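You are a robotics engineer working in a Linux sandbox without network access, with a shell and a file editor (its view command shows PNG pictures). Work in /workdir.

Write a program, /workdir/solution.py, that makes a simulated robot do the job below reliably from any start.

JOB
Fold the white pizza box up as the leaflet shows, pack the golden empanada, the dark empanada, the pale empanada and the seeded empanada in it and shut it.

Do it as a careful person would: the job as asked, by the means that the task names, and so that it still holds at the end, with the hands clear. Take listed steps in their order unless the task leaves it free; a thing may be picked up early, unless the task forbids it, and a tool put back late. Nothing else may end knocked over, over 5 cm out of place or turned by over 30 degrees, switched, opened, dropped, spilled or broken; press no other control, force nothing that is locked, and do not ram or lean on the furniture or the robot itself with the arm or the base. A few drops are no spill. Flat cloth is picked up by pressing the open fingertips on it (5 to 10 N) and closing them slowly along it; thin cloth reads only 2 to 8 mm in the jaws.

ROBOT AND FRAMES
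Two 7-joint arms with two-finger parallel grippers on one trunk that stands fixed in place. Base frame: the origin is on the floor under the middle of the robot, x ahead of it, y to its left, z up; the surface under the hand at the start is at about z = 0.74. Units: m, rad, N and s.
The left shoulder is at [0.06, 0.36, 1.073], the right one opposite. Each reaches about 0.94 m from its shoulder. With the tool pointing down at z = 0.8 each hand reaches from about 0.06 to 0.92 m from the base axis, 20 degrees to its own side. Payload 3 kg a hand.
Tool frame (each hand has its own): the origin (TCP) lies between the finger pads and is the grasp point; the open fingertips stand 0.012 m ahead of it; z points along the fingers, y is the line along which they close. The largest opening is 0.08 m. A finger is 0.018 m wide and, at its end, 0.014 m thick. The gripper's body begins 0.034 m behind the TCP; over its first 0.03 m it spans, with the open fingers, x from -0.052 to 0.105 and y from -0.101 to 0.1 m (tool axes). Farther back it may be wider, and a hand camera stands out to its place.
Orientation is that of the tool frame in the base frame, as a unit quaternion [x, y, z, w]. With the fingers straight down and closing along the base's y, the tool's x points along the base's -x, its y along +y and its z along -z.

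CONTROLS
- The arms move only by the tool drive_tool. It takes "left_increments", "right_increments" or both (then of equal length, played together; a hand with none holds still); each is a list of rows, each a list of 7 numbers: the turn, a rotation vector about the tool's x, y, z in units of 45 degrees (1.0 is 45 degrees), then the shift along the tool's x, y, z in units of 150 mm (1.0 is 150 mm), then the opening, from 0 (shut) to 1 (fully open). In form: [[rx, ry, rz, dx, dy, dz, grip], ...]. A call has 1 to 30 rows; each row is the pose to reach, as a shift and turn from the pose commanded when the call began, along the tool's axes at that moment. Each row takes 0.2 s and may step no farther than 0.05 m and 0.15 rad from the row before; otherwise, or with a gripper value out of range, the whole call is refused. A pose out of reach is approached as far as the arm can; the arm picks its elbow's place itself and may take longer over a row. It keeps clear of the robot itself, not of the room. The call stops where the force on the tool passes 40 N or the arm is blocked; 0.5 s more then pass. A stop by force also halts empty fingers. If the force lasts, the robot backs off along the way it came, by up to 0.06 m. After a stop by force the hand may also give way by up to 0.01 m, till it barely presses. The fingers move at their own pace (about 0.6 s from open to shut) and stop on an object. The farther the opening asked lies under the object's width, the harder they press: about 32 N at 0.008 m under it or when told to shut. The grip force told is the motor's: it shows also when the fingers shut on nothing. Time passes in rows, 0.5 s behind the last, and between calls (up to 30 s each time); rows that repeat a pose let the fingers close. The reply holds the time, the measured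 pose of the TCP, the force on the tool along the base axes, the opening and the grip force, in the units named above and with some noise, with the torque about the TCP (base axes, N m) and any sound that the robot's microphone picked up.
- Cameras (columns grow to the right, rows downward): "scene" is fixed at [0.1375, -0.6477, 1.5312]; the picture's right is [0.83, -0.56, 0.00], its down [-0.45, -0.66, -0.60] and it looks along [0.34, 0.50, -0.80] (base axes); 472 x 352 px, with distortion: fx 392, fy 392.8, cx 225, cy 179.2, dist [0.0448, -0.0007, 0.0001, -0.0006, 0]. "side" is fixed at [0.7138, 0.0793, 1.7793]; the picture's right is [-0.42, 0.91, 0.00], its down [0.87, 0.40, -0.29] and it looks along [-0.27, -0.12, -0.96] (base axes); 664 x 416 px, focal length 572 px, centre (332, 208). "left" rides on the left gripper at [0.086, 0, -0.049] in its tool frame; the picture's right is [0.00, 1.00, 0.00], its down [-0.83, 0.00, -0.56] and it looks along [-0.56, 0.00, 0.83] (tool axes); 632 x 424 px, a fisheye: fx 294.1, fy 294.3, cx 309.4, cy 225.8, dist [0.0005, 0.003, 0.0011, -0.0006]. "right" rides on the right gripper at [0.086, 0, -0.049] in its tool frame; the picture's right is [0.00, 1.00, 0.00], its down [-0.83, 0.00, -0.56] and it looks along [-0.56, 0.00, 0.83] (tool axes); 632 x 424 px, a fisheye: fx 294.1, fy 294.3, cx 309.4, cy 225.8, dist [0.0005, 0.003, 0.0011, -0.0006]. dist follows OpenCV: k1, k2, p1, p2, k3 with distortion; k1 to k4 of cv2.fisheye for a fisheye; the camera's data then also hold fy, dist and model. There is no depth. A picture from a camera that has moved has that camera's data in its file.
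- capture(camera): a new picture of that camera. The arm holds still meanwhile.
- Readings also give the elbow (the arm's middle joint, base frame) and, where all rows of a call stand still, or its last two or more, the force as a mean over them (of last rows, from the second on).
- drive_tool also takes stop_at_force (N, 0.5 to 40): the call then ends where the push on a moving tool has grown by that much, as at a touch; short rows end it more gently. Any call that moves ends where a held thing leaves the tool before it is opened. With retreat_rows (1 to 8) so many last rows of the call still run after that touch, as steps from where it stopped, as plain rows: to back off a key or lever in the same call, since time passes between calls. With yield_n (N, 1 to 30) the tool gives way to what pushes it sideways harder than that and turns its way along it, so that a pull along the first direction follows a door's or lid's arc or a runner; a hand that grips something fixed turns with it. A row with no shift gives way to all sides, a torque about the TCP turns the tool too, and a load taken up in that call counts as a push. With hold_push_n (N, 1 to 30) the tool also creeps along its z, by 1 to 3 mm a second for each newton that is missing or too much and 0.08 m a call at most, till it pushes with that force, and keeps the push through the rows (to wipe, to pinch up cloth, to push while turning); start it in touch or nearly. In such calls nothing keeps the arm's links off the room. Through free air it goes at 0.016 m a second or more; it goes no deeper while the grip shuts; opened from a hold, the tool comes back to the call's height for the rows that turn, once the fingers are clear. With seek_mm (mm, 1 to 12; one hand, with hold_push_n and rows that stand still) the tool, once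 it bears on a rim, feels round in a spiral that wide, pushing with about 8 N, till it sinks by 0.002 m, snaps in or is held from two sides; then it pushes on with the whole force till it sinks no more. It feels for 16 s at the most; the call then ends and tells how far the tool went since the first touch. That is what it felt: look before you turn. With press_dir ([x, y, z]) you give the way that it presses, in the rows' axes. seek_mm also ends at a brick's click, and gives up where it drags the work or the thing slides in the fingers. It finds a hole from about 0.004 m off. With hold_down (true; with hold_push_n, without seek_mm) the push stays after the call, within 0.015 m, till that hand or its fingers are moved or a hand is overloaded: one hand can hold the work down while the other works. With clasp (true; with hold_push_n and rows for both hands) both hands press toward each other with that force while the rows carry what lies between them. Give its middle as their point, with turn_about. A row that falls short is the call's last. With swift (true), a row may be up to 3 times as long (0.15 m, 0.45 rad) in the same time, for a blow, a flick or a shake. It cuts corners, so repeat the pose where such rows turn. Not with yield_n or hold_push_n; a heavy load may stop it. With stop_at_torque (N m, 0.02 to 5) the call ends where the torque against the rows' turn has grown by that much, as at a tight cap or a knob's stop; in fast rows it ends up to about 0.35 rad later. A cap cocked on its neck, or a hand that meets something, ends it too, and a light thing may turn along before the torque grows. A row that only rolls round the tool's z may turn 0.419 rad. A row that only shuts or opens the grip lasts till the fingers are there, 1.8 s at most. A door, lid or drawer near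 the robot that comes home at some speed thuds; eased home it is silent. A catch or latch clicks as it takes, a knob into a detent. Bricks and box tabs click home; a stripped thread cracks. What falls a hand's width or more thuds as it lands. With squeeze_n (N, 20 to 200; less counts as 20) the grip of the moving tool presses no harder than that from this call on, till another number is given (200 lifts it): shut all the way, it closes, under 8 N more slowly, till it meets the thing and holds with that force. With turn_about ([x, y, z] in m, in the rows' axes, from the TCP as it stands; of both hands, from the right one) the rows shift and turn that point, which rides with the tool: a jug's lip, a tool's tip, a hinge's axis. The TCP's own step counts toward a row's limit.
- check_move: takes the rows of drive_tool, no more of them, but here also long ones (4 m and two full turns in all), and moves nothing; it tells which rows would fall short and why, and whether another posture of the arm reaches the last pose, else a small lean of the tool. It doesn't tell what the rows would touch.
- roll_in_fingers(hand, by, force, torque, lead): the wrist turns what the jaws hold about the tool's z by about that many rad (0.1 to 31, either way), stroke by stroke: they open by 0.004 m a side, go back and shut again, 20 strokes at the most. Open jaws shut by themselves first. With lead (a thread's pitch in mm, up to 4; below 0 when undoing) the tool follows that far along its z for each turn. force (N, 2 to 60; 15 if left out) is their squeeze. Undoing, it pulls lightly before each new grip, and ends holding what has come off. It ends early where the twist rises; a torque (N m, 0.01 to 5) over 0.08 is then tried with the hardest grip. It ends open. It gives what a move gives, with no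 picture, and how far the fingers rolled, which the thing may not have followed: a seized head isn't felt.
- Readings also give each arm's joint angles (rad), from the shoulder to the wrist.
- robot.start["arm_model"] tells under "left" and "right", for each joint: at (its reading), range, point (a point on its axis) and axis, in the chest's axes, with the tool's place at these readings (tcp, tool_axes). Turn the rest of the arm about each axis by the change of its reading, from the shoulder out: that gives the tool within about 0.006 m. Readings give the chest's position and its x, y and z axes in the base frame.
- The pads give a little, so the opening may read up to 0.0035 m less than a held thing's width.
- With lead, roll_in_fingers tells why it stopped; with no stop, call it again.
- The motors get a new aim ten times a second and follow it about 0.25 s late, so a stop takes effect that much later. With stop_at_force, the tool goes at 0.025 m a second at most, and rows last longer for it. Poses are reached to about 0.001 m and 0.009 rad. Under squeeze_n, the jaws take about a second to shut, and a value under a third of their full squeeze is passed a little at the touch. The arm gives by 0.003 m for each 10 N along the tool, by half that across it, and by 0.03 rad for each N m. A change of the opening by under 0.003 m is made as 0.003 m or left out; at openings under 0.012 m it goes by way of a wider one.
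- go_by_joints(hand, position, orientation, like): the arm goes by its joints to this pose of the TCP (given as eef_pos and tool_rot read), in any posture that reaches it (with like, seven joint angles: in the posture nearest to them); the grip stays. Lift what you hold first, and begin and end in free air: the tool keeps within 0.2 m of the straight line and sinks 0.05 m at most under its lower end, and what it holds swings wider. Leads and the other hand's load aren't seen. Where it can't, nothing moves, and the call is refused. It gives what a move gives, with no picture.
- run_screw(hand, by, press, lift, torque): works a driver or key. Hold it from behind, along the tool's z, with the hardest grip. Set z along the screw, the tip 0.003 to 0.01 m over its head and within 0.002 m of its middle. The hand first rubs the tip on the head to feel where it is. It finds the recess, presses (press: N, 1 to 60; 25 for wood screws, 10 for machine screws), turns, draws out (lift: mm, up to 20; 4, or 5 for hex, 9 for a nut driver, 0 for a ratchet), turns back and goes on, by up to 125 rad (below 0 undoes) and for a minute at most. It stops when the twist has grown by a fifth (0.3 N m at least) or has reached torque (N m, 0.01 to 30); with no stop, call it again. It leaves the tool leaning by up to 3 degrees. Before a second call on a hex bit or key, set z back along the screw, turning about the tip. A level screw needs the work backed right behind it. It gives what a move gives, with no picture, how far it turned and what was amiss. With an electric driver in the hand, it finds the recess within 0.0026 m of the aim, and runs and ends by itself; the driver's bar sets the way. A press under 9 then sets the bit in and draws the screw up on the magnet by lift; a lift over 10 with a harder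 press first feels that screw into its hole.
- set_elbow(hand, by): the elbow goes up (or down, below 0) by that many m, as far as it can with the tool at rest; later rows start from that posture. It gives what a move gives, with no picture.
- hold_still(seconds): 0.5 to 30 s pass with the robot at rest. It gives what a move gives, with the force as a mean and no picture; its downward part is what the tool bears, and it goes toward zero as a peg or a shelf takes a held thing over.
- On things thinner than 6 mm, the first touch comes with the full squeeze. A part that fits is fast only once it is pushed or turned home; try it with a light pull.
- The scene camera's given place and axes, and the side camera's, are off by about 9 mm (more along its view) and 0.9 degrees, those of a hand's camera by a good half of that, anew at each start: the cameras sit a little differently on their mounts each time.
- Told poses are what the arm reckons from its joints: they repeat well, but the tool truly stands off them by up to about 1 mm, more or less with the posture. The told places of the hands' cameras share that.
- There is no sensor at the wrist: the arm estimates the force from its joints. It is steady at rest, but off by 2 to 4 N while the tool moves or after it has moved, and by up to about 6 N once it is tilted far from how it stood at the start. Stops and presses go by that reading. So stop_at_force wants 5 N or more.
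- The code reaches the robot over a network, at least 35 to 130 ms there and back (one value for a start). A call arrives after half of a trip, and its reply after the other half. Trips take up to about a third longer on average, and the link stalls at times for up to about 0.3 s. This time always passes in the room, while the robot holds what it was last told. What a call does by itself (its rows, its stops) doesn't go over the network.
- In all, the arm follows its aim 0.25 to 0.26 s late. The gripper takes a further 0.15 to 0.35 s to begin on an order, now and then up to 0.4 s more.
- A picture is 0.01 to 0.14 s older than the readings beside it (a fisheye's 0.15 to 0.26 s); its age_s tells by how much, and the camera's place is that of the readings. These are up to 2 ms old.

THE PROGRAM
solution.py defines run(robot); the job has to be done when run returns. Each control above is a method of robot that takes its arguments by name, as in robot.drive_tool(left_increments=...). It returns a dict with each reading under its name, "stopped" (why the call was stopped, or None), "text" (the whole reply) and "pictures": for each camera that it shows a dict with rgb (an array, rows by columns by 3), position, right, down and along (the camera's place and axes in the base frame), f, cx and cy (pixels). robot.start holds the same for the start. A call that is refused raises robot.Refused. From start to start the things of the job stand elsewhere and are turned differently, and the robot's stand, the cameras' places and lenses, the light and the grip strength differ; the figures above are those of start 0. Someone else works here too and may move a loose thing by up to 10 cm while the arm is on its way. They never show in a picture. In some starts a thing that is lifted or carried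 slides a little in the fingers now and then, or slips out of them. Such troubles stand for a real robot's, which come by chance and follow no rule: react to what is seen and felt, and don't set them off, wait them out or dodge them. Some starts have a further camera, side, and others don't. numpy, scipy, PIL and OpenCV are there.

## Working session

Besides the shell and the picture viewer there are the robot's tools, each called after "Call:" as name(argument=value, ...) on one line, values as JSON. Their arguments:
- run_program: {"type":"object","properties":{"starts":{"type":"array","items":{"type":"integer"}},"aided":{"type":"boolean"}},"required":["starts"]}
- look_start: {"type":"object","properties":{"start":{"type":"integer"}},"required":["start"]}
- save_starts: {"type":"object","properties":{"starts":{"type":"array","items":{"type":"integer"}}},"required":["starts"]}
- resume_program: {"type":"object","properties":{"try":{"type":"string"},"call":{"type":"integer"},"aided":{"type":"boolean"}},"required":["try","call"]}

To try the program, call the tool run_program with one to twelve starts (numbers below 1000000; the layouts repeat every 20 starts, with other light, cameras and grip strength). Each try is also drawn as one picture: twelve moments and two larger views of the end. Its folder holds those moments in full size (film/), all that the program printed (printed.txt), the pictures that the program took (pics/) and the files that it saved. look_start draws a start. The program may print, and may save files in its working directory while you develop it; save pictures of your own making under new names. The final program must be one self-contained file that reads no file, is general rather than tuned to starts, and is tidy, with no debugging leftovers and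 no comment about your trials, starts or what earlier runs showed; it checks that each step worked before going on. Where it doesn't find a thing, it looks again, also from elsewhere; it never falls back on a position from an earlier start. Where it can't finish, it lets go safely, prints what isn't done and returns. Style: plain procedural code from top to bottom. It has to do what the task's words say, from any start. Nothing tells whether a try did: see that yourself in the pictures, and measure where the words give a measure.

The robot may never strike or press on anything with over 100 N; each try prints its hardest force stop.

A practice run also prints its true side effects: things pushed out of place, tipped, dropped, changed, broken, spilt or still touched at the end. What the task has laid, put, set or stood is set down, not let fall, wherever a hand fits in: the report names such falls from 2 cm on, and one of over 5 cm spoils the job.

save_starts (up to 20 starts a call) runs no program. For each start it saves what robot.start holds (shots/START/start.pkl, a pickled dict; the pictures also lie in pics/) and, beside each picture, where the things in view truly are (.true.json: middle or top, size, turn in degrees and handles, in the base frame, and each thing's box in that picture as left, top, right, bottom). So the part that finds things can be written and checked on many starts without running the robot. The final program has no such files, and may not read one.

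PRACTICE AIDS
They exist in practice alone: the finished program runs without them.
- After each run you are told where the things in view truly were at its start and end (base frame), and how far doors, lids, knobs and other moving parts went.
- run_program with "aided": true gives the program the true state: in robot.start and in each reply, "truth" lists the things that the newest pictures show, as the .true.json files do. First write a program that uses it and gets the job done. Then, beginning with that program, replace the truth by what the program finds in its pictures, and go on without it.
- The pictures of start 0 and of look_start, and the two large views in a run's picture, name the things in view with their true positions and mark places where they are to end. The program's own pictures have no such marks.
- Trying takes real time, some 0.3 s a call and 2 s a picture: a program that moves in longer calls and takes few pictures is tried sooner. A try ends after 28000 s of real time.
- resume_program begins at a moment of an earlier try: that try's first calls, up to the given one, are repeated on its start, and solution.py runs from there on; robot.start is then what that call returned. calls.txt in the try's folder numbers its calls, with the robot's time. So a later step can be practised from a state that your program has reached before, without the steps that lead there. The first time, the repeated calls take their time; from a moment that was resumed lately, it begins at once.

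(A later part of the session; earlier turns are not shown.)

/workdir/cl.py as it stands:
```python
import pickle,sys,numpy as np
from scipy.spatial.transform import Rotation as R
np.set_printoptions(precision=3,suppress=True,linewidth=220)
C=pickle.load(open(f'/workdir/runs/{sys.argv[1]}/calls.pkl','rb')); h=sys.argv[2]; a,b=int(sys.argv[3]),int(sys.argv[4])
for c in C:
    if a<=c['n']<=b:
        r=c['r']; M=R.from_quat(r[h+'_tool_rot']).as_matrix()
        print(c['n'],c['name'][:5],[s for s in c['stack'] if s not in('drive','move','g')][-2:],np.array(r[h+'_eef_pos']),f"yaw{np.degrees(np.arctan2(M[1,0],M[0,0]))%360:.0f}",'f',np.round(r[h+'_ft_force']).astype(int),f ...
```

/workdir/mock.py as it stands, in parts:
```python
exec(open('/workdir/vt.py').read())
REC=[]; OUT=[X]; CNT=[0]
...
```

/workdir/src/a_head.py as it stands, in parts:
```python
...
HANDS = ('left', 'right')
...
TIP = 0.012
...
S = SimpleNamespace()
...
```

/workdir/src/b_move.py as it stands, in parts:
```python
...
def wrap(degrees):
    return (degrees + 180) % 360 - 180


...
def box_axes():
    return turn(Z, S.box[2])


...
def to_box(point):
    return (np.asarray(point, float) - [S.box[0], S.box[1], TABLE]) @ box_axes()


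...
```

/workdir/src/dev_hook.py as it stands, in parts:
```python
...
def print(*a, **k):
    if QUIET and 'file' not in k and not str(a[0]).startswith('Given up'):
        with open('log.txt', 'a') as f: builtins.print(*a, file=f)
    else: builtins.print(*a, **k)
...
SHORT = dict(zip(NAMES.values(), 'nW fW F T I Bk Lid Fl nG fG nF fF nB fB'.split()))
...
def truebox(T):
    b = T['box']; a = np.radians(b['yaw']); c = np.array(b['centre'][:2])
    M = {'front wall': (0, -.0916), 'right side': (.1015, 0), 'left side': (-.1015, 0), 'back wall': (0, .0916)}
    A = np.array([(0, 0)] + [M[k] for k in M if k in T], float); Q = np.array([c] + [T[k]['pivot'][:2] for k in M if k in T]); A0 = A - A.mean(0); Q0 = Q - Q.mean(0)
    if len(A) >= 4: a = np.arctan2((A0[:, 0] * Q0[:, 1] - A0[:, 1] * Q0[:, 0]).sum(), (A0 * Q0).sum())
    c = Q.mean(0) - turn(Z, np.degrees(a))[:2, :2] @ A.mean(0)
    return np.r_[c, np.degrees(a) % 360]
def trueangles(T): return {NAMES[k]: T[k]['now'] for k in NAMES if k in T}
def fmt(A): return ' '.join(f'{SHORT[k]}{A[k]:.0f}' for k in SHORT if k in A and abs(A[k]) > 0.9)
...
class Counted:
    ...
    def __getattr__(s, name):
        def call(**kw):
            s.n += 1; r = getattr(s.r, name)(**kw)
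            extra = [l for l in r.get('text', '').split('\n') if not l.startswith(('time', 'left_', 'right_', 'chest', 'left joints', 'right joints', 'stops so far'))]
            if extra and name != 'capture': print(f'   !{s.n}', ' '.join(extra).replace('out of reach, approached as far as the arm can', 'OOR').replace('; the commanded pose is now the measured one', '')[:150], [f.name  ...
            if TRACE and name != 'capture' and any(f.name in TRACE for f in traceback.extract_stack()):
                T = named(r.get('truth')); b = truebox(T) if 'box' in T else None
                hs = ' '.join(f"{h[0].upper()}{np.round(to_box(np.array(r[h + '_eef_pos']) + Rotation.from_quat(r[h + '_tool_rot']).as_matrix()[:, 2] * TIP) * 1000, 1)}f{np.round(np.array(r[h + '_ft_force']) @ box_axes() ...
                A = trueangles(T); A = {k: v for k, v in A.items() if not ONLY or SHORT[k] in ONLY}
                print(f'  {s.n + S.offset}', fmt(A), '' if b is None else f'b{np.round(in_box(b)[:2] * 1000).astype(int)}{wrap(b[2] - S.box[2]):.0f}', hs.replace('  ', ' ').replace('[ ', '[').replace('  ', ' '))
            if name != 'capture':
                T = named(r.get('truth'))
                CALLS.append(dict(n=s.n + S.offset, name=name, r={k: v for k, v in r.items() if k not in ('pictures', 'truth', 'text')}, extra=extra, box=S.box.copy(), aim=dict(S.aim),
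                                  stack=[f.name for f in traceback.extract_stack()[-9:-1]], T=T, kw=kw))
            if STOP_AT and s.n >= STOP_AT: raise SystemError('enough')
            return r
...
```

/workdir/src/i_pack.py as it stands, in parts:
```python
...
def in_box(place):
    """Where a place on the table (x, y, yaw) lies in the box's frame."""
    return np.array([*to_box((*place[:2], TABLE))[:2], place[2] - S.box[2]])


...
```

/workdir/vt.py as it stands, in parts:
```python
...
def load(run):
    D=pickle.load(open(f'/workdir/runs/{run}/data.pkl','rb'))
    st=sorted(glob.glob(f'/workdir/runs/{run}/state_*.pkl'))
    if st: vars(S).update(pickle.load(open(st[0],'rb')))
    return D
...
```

View /workdir/v/s.png

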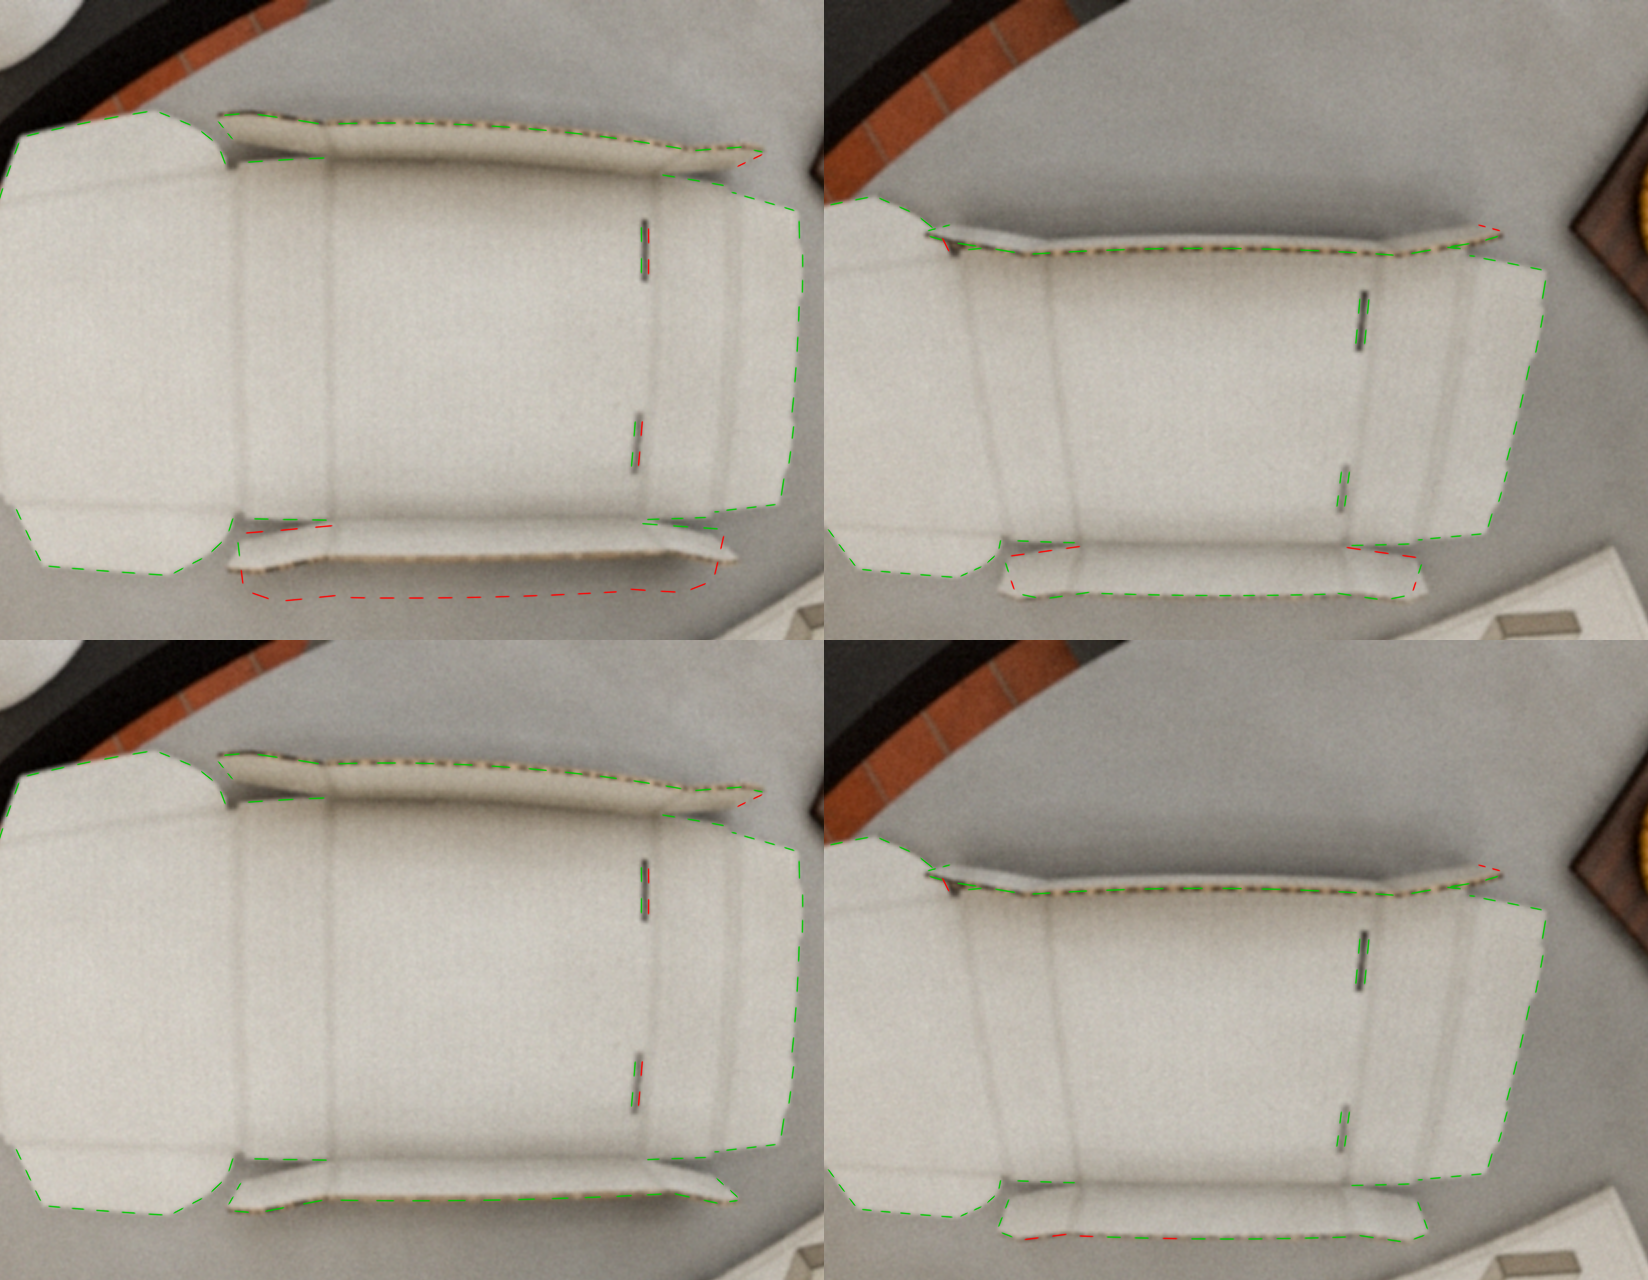

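```bash
cd /workdir; cat runs/071_*/log.txt runs/066_*/log.txt | grep -o " sh0\.[0-9]*\| sh1.00" | sort | uniq -c | tr '\n' ' '; echo; grep -H " sh0\.7\| sh0.8[01]" runs/071_*/log.txt runs/066_*/log.txt | grep -v start21 | cut -c1-200; echo; for s in 20 26 29 31 33 34 35 36 37 38; do echo "== $s"; grep -v "look\|emp \|^\[\|held thing\|survey\|true\|click" runs/071_start$s/log.txt | cut -c1-230 | head -8; grep "look" runs/071_start$s/log.txt | grep "=" | sed 's/ look .*err//' | tr '\n' ';' | cut -c1-400; echo; grep "^\[" runs/071_start$s/log.txt | awk '{print $2}' | uniq -c | awk '{printf "%s×%s ",$2,$1}' | sed 's/pick×1 put×1/P/g'; echo; done
```

```text
      1  sh0.72       1  sh0.75       2  sh0.76       3  sh0.77       3  sh0.78       4  sh0.79       3  sh0.80       1  sh0.81       7  sh0.82      14  sh0.83      13  sh0.84      18  sh0.85      29  sh0.86      32  sh0.87      40  sh0.88      38  sh0.89      31  sh0.90      33  sh0.91      34  sh0.92      40  sh0.93      45  sh0.94      34  sh0.95      35  sh0.96      32  sh0.97      24  sh0.98       8  sh0.99      13  sh1.00 
runs/071_start26/log.txt:  647 look [  0.492  -0.071 184.222] exp 0 -1 0 sh0.80 nW91 fW90 F90 T81 I98 Bk88 Lid94 Fl76 nG59 fG91 nF90 fF90 nB85 fB86 err 0.6 0.2 -0.1 Fl=85 nG=90 nB=90 fB=90
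runs/071_start29/log.txt:  425 look [  0.501  -0.083 183.905] exp 1 -3 -0 sh0.76 nW90 fW89 F90 T81 I98 Fl74 nG92 fG93 nF90 fF90 nB86 fB85 err -0.0 -0.3 0.0 
runs/071_start29/log.txt:  645 look [  0.501  -0.079 183.613] exp -0 -1 0 sh0.75 nW91 fW90 F90 T81 I98 Bk88 Lid94 Fl76 nG61 fG90 nF90 fF90 nB86 fB85 err -0.9 -0.2 -0.0 Fl=86 nG=91 nB=90 fB=90
runs/071_start31/log.txt:  426 look [  0.497  -0.133 182.019] exp 1 -3 0 sh0.79 nW91 fW89 F90 T81 I98 Fl74 nG92 fG94 nF90 fF90 nB86 fB85 err 0.4 0.1 -0.1 
runs/071_start31/log.txt:  660 look [  0.498  -0.133 181.811] exp 1 -1 0 sh0.80 nW92 fW90 F90 T81 I98 Bk88 Lid94 Fl77 nG61 fG91 nF90 fF90 nB85 fB85 err 0.2 0.1 -0.0 Fl=85 nG=91 nB=90 fB=90
runs/071_start33/log.txt:  664 look [  0.502  -0.085 183.576] exp 1 -1 -0 sh0.80 nW91 fW90 F90 T81 I98 Bk88 Lid94 Fl77 nG28 fG91 nF90 fF90 nB84 fB83 err -1.1 -1.2 0.1 Fl=86 nG=90 nB=90 fB=89
runs/071_start35/log.txt:  442 look [  0.502  -0.084 183.933] exp 1 -4 -0 sh0.76 nW91 fW88 F90 T81 I98 Fl74 nG92 fG92 nF90 fF90 nB84 fB84 err 0.3 -0.4 -0.0 
runs/071_start35/log.txt:  637 look [  0.502  -0.079 184.119] exp -1 -1 0 sh0.79 nW91 fW90 F90 T81 I98 Bk87 Lid94 Fl77 nG52 fG90 nF90 fF90 nB86 fB86 err -0.0 -0.2 0.2 Fl=86 nG=91 nB=90 fB=90
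runs/066_start19/log.txt:  431 look [  0.493  -0.122 184.291] exp 1 -4 0 sh0.79 nW90 fW89 F90 T81 I98 Fl80 nG92 fG94 nF90 fF90 nB86 fB87 err 0.6 0.4 -0.3 
runs/066_start4/log.txt:  583 look [  0.501  -0.078 183.99 ] exp -0 3 0 sh0.79 nW90 fW90 F90 T81 I98 Bk37 Lid-2 Fl80 nG91 fG92 nF90 fF90 nB85 fB86 err 0.1 2.5 -0.1 
runs/066_start8/log.txt:  474 look [  0.504  -0.083 183.917] exp -1 0 0 sh0.81 nW91 fW89 F90 T81 I98 Bk34 Fl83 nG92 fG90 nF90 fF90 nB87 fB84 err -0.2 -0.6 0.2 

== 20
   !146 left hand OOR: row 1 ['work', 'work', 'attempt', 'let_go', 'park']
  286 1.0 1.7 -0.3 T=80 I=100;  462 1.1 1.3 0.2 fG=90;  514 1.3 1.1 0.2 fG=90;  604 1.1 0.7 0.1 Fl=85 nG=91 nB=90 fB=90;

fold_up×1 slide×1 fold_up×1 slide×1 fold_ear×4 fold_front×1 slide×1 fold_up×2 slide×1 fold_up×1 lift_lid×1 raise_back×1 P P P P shut_lid×1 
== 26
the box has moved
   !638 right hand OOR: row 1 ['work', 'work', 'attempt', 'let_go', 'park']
  219 0.8 1.4 -0.1 nF=84;  312 0.9 1.5 0.0 T=80 I=99;  647 0.6 0.2 -0.1 Fl=85 nG=90 nB=90 fB=90;

slide×1 fold_up×2 slide×1 fold_ear×2 slide×1 fold_ear×2 fold_front×1 slide×1 fold_up×2 slide×1 fold_up×1 lift_lid×1 raise_back×1 P P P P shut_lid×2 
== 29
the box has moved
   !636 right hand OOR: row 1 ['work', 'work', 'attempt', 'let_go', 'park']
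  241 -0.4 0.5 0.1 fF=85;  312 -0.1 0.4 0.0 T=80;  645 -0.9 -0.2 -0.0 Fl=86 nG=91 nB=90 fB=90;

slide×1 fold_up×2 slide×1 fold_ear×4 slide×1 fold_front×1 slide×1 fold_up×2 slide×1 fold_up×1 lift_lid×1 raise_back×1 P P P P shut_lid×2 
== 31
the empanada is no longer there
the box has moved
  227 0.6 1.9 -0.2 fF=83;  307 0.3 2.4 -0.0 F=90 T=80 I=99;  624 0.2 0.4 -0.2 Lid=-0;  660 0.2 0.1 -0.0 Fl=85 nG=91 nB=90 fB=90;

slide×1 fold_up×2 slide×1 fold_ear×4 slide×1 fold_front×1 slide×1 fold_up×2 slide×1 fold_up×1 lift_lid×1 raise_back×1 P pick×2 put×1 P P shut_lid×2 
== 33
   !74 stopped in row 9 (right hand): the force on the tool passed its limit at 40 N (the readings are from after the stop) ['g', 'fold_up', 'lift_edge']
the left hand was stopped: stopped in row 9 (right hand): the force on the tool passed its limit at 40 N (the readings are from after the stop); the commanded pose is now the measured one
the box has moved
   !201 left hand OOR: row 1 ['work', 'work', 'attempt', 'let_go', 'park']
  349 -1.0 0.4 0.1 T=80 I=99;  574 -1.8 -0.9 -0.0 Lid=-0;  664 -1.1 -1.2 0.1 Fl=86 nG=90 nB=90 fB=89;

slide×1 fold_up×3 slide×1 fold_up×1 slide×1 fold_ear×4 fold_front×1 slide×1 fold_up×2 slide×1 fold_up×1 lift_lid×1 raise_back×1 P P P P shut_lid×1 
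== 34
the box has moved
  284 -0.2 0.7 -0.1 T=55 I=32;  298 -0.5 0.7 0.0 F=51 T=55 I=32;  346 0.1 0.4 -0.1 T=82 I=97;  520 -0.1 -0.9 -0.5 Bk=34;  546 -0.3 -1.0 -0.5 Bk=34;  682 -0.2 0.6 -0.0 Fl=85 nG=94 nB=90 fB=90;

slide×1 fold_up×2 slide×1 fold_ear×4 slide×1 fold_front×1 slide×1 fold_front×1 slide×1 fold_up×2 slide×1 fold_up×1 lift_lid×1 raise_back×1 P P P P shut_lid×2 
== 35
  213 0.6 0.3 -0.0 fF=85;  239 0.4 0.1 -0.1 fF=85;  253 0.9 0.6 -0.0 nF=84 fF=85;  326 0.2 0.4 -0.1 T=80;  637 -0.0 -0.2 0.2 Fl=86 nG=91 nB=90 fB=90;

slide×1 fold_up×2 slide×1 fold_ear×4 slide×1 fold_front×1 slide×1 fold_up×2 slide×1 fold_up×1 lift_lid×1 raise_back×1 P P P P shut_lid×1 
== 36
the empanada is no longer there
the empanada is no longer there
the empanada is no longer there
the empanada is no longer there
the empanada is no longer there
the empanada is no longer there
  287 0.0 2.1 -0.2 T=80 I=99;  456 -0.5 0.7 -0.1 Lid=-0;

fold_up×2 slide×1 fold_ear×4 slide×1 fold_front×1 slide×1 fold_up×2 slide×1 fold_up×1 lift_lid×1 raise_back×1 P P pick×3 put×1 pick×5 put×1 
== 37
   !459 right hand OOR: row 1 ['work', 'work', 'attempt', 'let_go', 'park']
the empanada has moved
   !498 stopped in row 1 (left hand): the force on the tool changed by as much as was asked; the commanded pose now lies on the row's line, as far along as th ['pack', 'g', 'pick']
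the left hand was stopped: stopped in row 1 (left hand): the force on the tool changed by as much as was asked; the commanded pose now lies on the row's line, as far along as the tool got
   !517 stopped in row 1 (left hand): the force on the tool passed its limit at 40 N (the readings are from after the stop) ['pack', 'g', 'pick']
the left hand was stopped: stopped in row 1 (left hand): the force on the tool passed its limit at 40 N (the readings are from after the stop); the commanded pose is now the measured one
   !534 stopped in row 1 (left hand): the force on the tool passed its limit at 40 N (the readings are from after the stop) ['pack', 'g', 'pick']
the left hand was stopped: stopped in row 1 (left hand): the force on the tool passed its limit at 40 N (the readings are from after the stop); the commanded pose is now the measured one
  302 -0.6 1.2 0.1 T=80 I=99 fF=90;

slide×1 fold_up×2 slide×1 fold_ear×4 fold_front×1 slide×1 fold_up×2 slide×1 fold_up×1 lift_lid×1 raise_back×1 pick×10 
== 38
  282 -0.3 0.2 -0.0 T=79 I=100;  596 -1.1 -0.1 -0.0 Fl=86 nG=90 nB=90 fB=90;

slide×1 fold_up×2 slide×1 fold_ear×4 fold_front×1 slide×1 fold_up×2 slide×1 fold_up×1 lift_lid×1 raise_back×1 P P P P shut_lid×1 
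```

```bash
cd /workdir; python3 cl.py 071_start33 right 62 76 | cut -c1-190;  python3 cl.py 071_start33 left 66 76 | cut -c1-190; grep -n -A8 -m1 "fold_front" runs/071_start34/log.txt | cut -c1-200; cat > cf.py <<'E'
exec(open('/workdir/vt.py').read())
C=pickle.load(open(f'/workdir/runs/{sys.argv[1]}/calls.pkl','rb')); a,b=int(sys.argv[2]),int(sys.argv[3]); only=sys.argv[4].split(',')
for c in C:
    if a<=c['n']<=b:
        r=c['r']; S.box=c['box']; T=c['T']; bb=truebox(T) if 'box' in T else None
        hs=' '.join(f"{h[0].upper()}{np.round(to_box(np.array(r[h + '_eef_pos']) + Rotation.from_quat(r[h + '_tool_rot']).as_matrix()[:, 2] * TIP) * 1000, 1)}f{np.round(np.array(r[h + '_ft_force']) @ box_axes()).astype(int)}w{r[h + '_width'] * 1000:.0f}" for h in HANDS)
        A={k:v for k,v in trueangles(T).items() if SHORT[k] in only}
        print(c['n'],[s for s in c['stack'] if s not in('drive','move','g')][-1][:9],fmt(A),'' if bb is None else f'b{np.round(in_box(bb)[:2] * 1000).astype(int)}{wrap(bb[2] - S.box[2]):.0f}',hs.replace('  ',' ').replace('[ ','[').replace('  ',' '),(c['extra'] or [''])[0][:30])
E
```

```text
62 drive ['take_places', 'press'] [ 0.512 -0.221  0.758] yaw155 f [-6 -1 18] w0.0/25.4 q [0.07 0.66 0.1  2.   0.36 1.11 0.34] e [ 0.32 -0.33  1.27] 
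63 drive ['take_places', 'press'] [ 0.512 -0.221  0.757] yaw155 f [-9 -2 27] w0.0/25.7 q [0.07 0.67 0.1  2.   0.36 1.11 0.34] e [ 0.32 -0.33  1.27] 
64 hold_ ['snap', 'wait'] [ 0.512 -0.221  0.757] yaw155 f [-8 -2 27] w0.0/25.6 q [0.07 0.67 0.1  2.   0.36 1.11 0.34] e [ 0.32 -0.33  1.27] 
66 drive ['press', 'come_down'] [ 0.512 -0.221  0.757] yaw155 f [-9 -2 27] w0.0/25.8 q [0.07 0.67 0.1  2.   0.36 1.11 0.34] e [ 0.32 -0.33  1.27] 
67 drive ['lift_edge', 'press'] [ 0.512 -0.221  0.757] yaw155 f [-8 -2 26] w0.0/25.4 q [0.07 0.67 0.1  2.   0.36 1.11 0.34] e [ 0.32 -0.33  1.27] 
68 drive ['lift_edge', 'press'] [ 0.512 -0.221  0.757] yaw155 f [-8 -2 27] w0.0/25.6 q [0.07 0.67 0.1  2.   0.36 1.11 0.34] e [ 0.32 -0.33  1.27] 
69 drive ['fold_up', 'lift_edge'] [ 0.512 -0.221  0.757] yaw155 f [-8 -2 27] w0.0/25.3 q [0.07 0.67 0.1  2.   0.36 1.11 0.34] e [ 0.32 -0.33  1.27] 
70 drive ['fold_up', 'lift_edge'] [ 0.512 -0.221  0.757] yaw155 f [-8 -2 27] w0.0/25.6 q [0.07 0.67 0.1  2.   0.36 1.11 0.34] e [ 0.32 -0.33  1.27] 
71 drive ['fold_up', 'lift_edge'] [ 0.512 -0.221  0.757] yaw155 f [-8 -2 27] w0.0/25.6 q [0.07 0.67 0.1  2.   0.36 1.11 0.34] e [ 0.32 -0.33  1.27] 
72 drive ['fold_up', 'lift_edge'] [ 0.512 -0.221  0.757] yaw155 f [-2 -4 25] w0.0/25.1 q [0.07 0.66 0.1  2.   0.36 1.1  0.34] e [ 0.32 -0.33  1.27] 
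73 drive ['fold_up', 'lift_edge'] [ 0.512 -0.221  0.757] yaw155 f [-2 -4 24] w0.0/25.4 q [0.07 0.66 0.1  2.   0.36 1.1  0.34] e [ 0.32 -0.33  1.27] 
74 drive ['fold_up', 'lift_edge'] [ 0.514 -0.221  0.758] yaw155 f [ 0 -2  5] w0.8/0.1 q [0.07 0.66 0.1  2.   0.36 1.1  0.34] e [ 0.32 -0.33  1.27] stopped in row 9 (right hand): the force
75 drive ['let_go', 'rise'] [ 0.513 -0.221  0.758] yaw155 f [0 0 1] w0.0/0.1 q [0.07 0.66 0.1  2.   0.36 1.1  0.34] e [ 0.32 -0.33  1.27] 
76 drive ['let_go', 'rise'] [ 0.513 -0.222  0.881] yaw155 f [ 1 -1 -2] w0.0/0.0 q [0.06 0.39 0.1  2.05 0.35 1.3  0.41] e [ 0.26 -0.34  1.33] 
66 drive ['press', 'come_down'] [ 0.322 -0.132  0.761] yaw65 f [1 0 2] w0.0/24.3 q [ 0.65  0.65  0.39  2.11 -0.47  0.49 -0.62] e [0.24 0.18 1.28] 
67 drive ['lift_edge', 'press'] [ 0.321 -0.132  0.756] yaw65 f [-1  2  6] w0.0/24.1 q [ 0.65  0.66  0.38  2.11 -0.48  0.48 -0.61] e [0.24 0.18 1.27] 
68 drive ['lift_edge', 'press'] [ 0.321 -0.132  0.755] yaw65 f [-2  4  9] w0.0/24.0 q [ 0.66  0.66  0.38  2.11 -0.48  0.48 -0.61] e [0.24 0.18 1.27] 
69 drive ['fold_up', 'lift_edge'] [ 0.305 -0.124  0.754] yaw65 f [1 1 1] w0.0/24.0 q [ 0.67  0.64  0.38  2.16 -0.49  0.46 -0.58] e [0.24 0.18 1.28] 
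70 drive ['fold_up', 'lift_edge'] [ 0.305 -0.124  0.754] yaw65 f [1 1 1] w0.0/24.4 q [ 0.67  0.64  0.38  2.16 -0.49  0.46 -0.58] e [0.24 0.18 1.28] 
71 drive ['fold_up', 'lift_edge'] [ 0.306 -0.124  0.753] yaw65 f [1 1 1] w0.0/23.6 q [ 0.67  0.64  0.38  2.16 -0.49  0.45 -0.58] e [0.24 0.18 1.28] 
72 drive ['fold_up', 'lift_edge'] [ 0.314 -0.128  0.753] yaw65 f [-9  8  6] w0.0/23.8 q [ 0.66  0.66  0.38  2.13 -0.48  0.48 -0.6 ] e [0.24 0.18 1.28] 
73 drive ['fold_up', 'lift_edge'] [ 0.313 -0.128  0.753] yaw65 f [-10  12  16] w0.0/23.7 q [ 0.66  0.66  0.38  2.13 -0.49  0.47 -0.59] e [0.24 0.18 1.28] 
74 drive ['fold_up', 'lift_edge'] [ 0.319 -0.13   0.774] yaw65 f [-1  0  0] w0.0/24.1 q [ 0.63  0.62  0.42  2.13 -0.45  0.52 -0.63] e [0.24 0.19 1.29] stopped in row 9 (right hand): the forc
75 drive ['let_go', 'rise'] [ 0.319 -0.13   0.872] yaw65 f [ 0  0 -1] w0.0/24.1 q [ 0.52  0.39  0.56  2.17 -0.29  0.69 -0.73] e [0.2  0.23 1.34] 
76 drive ['let_go', 'rise'] [ 0.319 -0.13   0.872] yaw65 f [1 0 0] w0.0/24.2 q [ 0.52  0.4   0.56  2.17 -0.3   0.69 -0.73] e [0.2  0.23 1.34] 
23:[240] fold_front
24-   !274 stopped in row 1 (left hand): the held thing left the tool ['g', 'fold_front', 'press']
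25-the right hand was stopped: stopped in row 1 (left hand): the held thing left the tool; the commanded pose is now the measured one
26-   !275 stopped in row 4 (left hand): the held thing left the tool ['work', 'attempt', 'let_go', 'rise']
27-  284 look [  0.498  -0.298 178.144] exp 2 22 0 sh0.90 nW90 fW88 F53 T50 I37 nF84 fF85 nB86 fB87 err -0.2 0.7 -0.1 T=55 I=32
28-[284] slide [  0.495  -0.32  178.   ]
29-  298 look [  0.495  -0.32  178.034] exp -0 0 -0 sh0.98 nW90 fW88 F55 T49 I35 nF86 fF85 nB87 fB87 err -0.5 0.7 0.0 F=51 T=55 I=32
30-[298] fold_front
31-   !327 heard: click, click ['attempt', 'g', 'fold_front']
```

```bash
cd /workdir; ls; cat build.sh; wc -l src/*.py
```

```text
__pycache__
build.sh
cf.py
cl.py
dv.py
exp.py
feas.py
kin.py
lay.pkl
lib0.py
lib1.py
mock.py
pics
runs
s1.txt
s2.txt
s3.py
shots
solution.py
src
srch.py
start0
t1.py
t2.py
t3.py
t4.py
t5.py
t6.py
t7.py
t8.py
v
vt.py
#!/bin/bash
# usage: build.sh final | dev [extra files...]   (RESUME=path/state_N.pkl)
cd /workdir/src; cat [a-c]_*.py d_see.py [e-z]_*.py > ../solution.py
if [ "$1" != final ]; then shift; echo "RESUME = '$RESUME'" >> ../solution.py; cat dev_hook.py "$@" >> ../solution.py; fi
cd ..; python3 -m py_compile solution.py; python3 -m pyflakes solution.py 2>/dev/null | grep -v redefinition; wc -l solution.py
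   39 src/a_head.py
  186 src/b_move.py
   79 src/c_model.py
  238 src/d_see.py
   97 src/dev_hook.py
   16 src/dev_survey.py
   14 src/dev_truth.py
    1 src/dev_x.py
   85 src/e_plan.py
  134 src/f_look.py
  269 src/g_fold.py
   93 src/h_lid.py
  156 src/i_pack.py
   69 src/z_run.py
 1476 total
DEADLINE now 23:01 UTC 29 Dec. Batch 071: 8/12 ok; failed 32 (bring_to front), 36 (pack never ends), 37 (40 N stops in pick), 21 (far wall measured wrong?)
```

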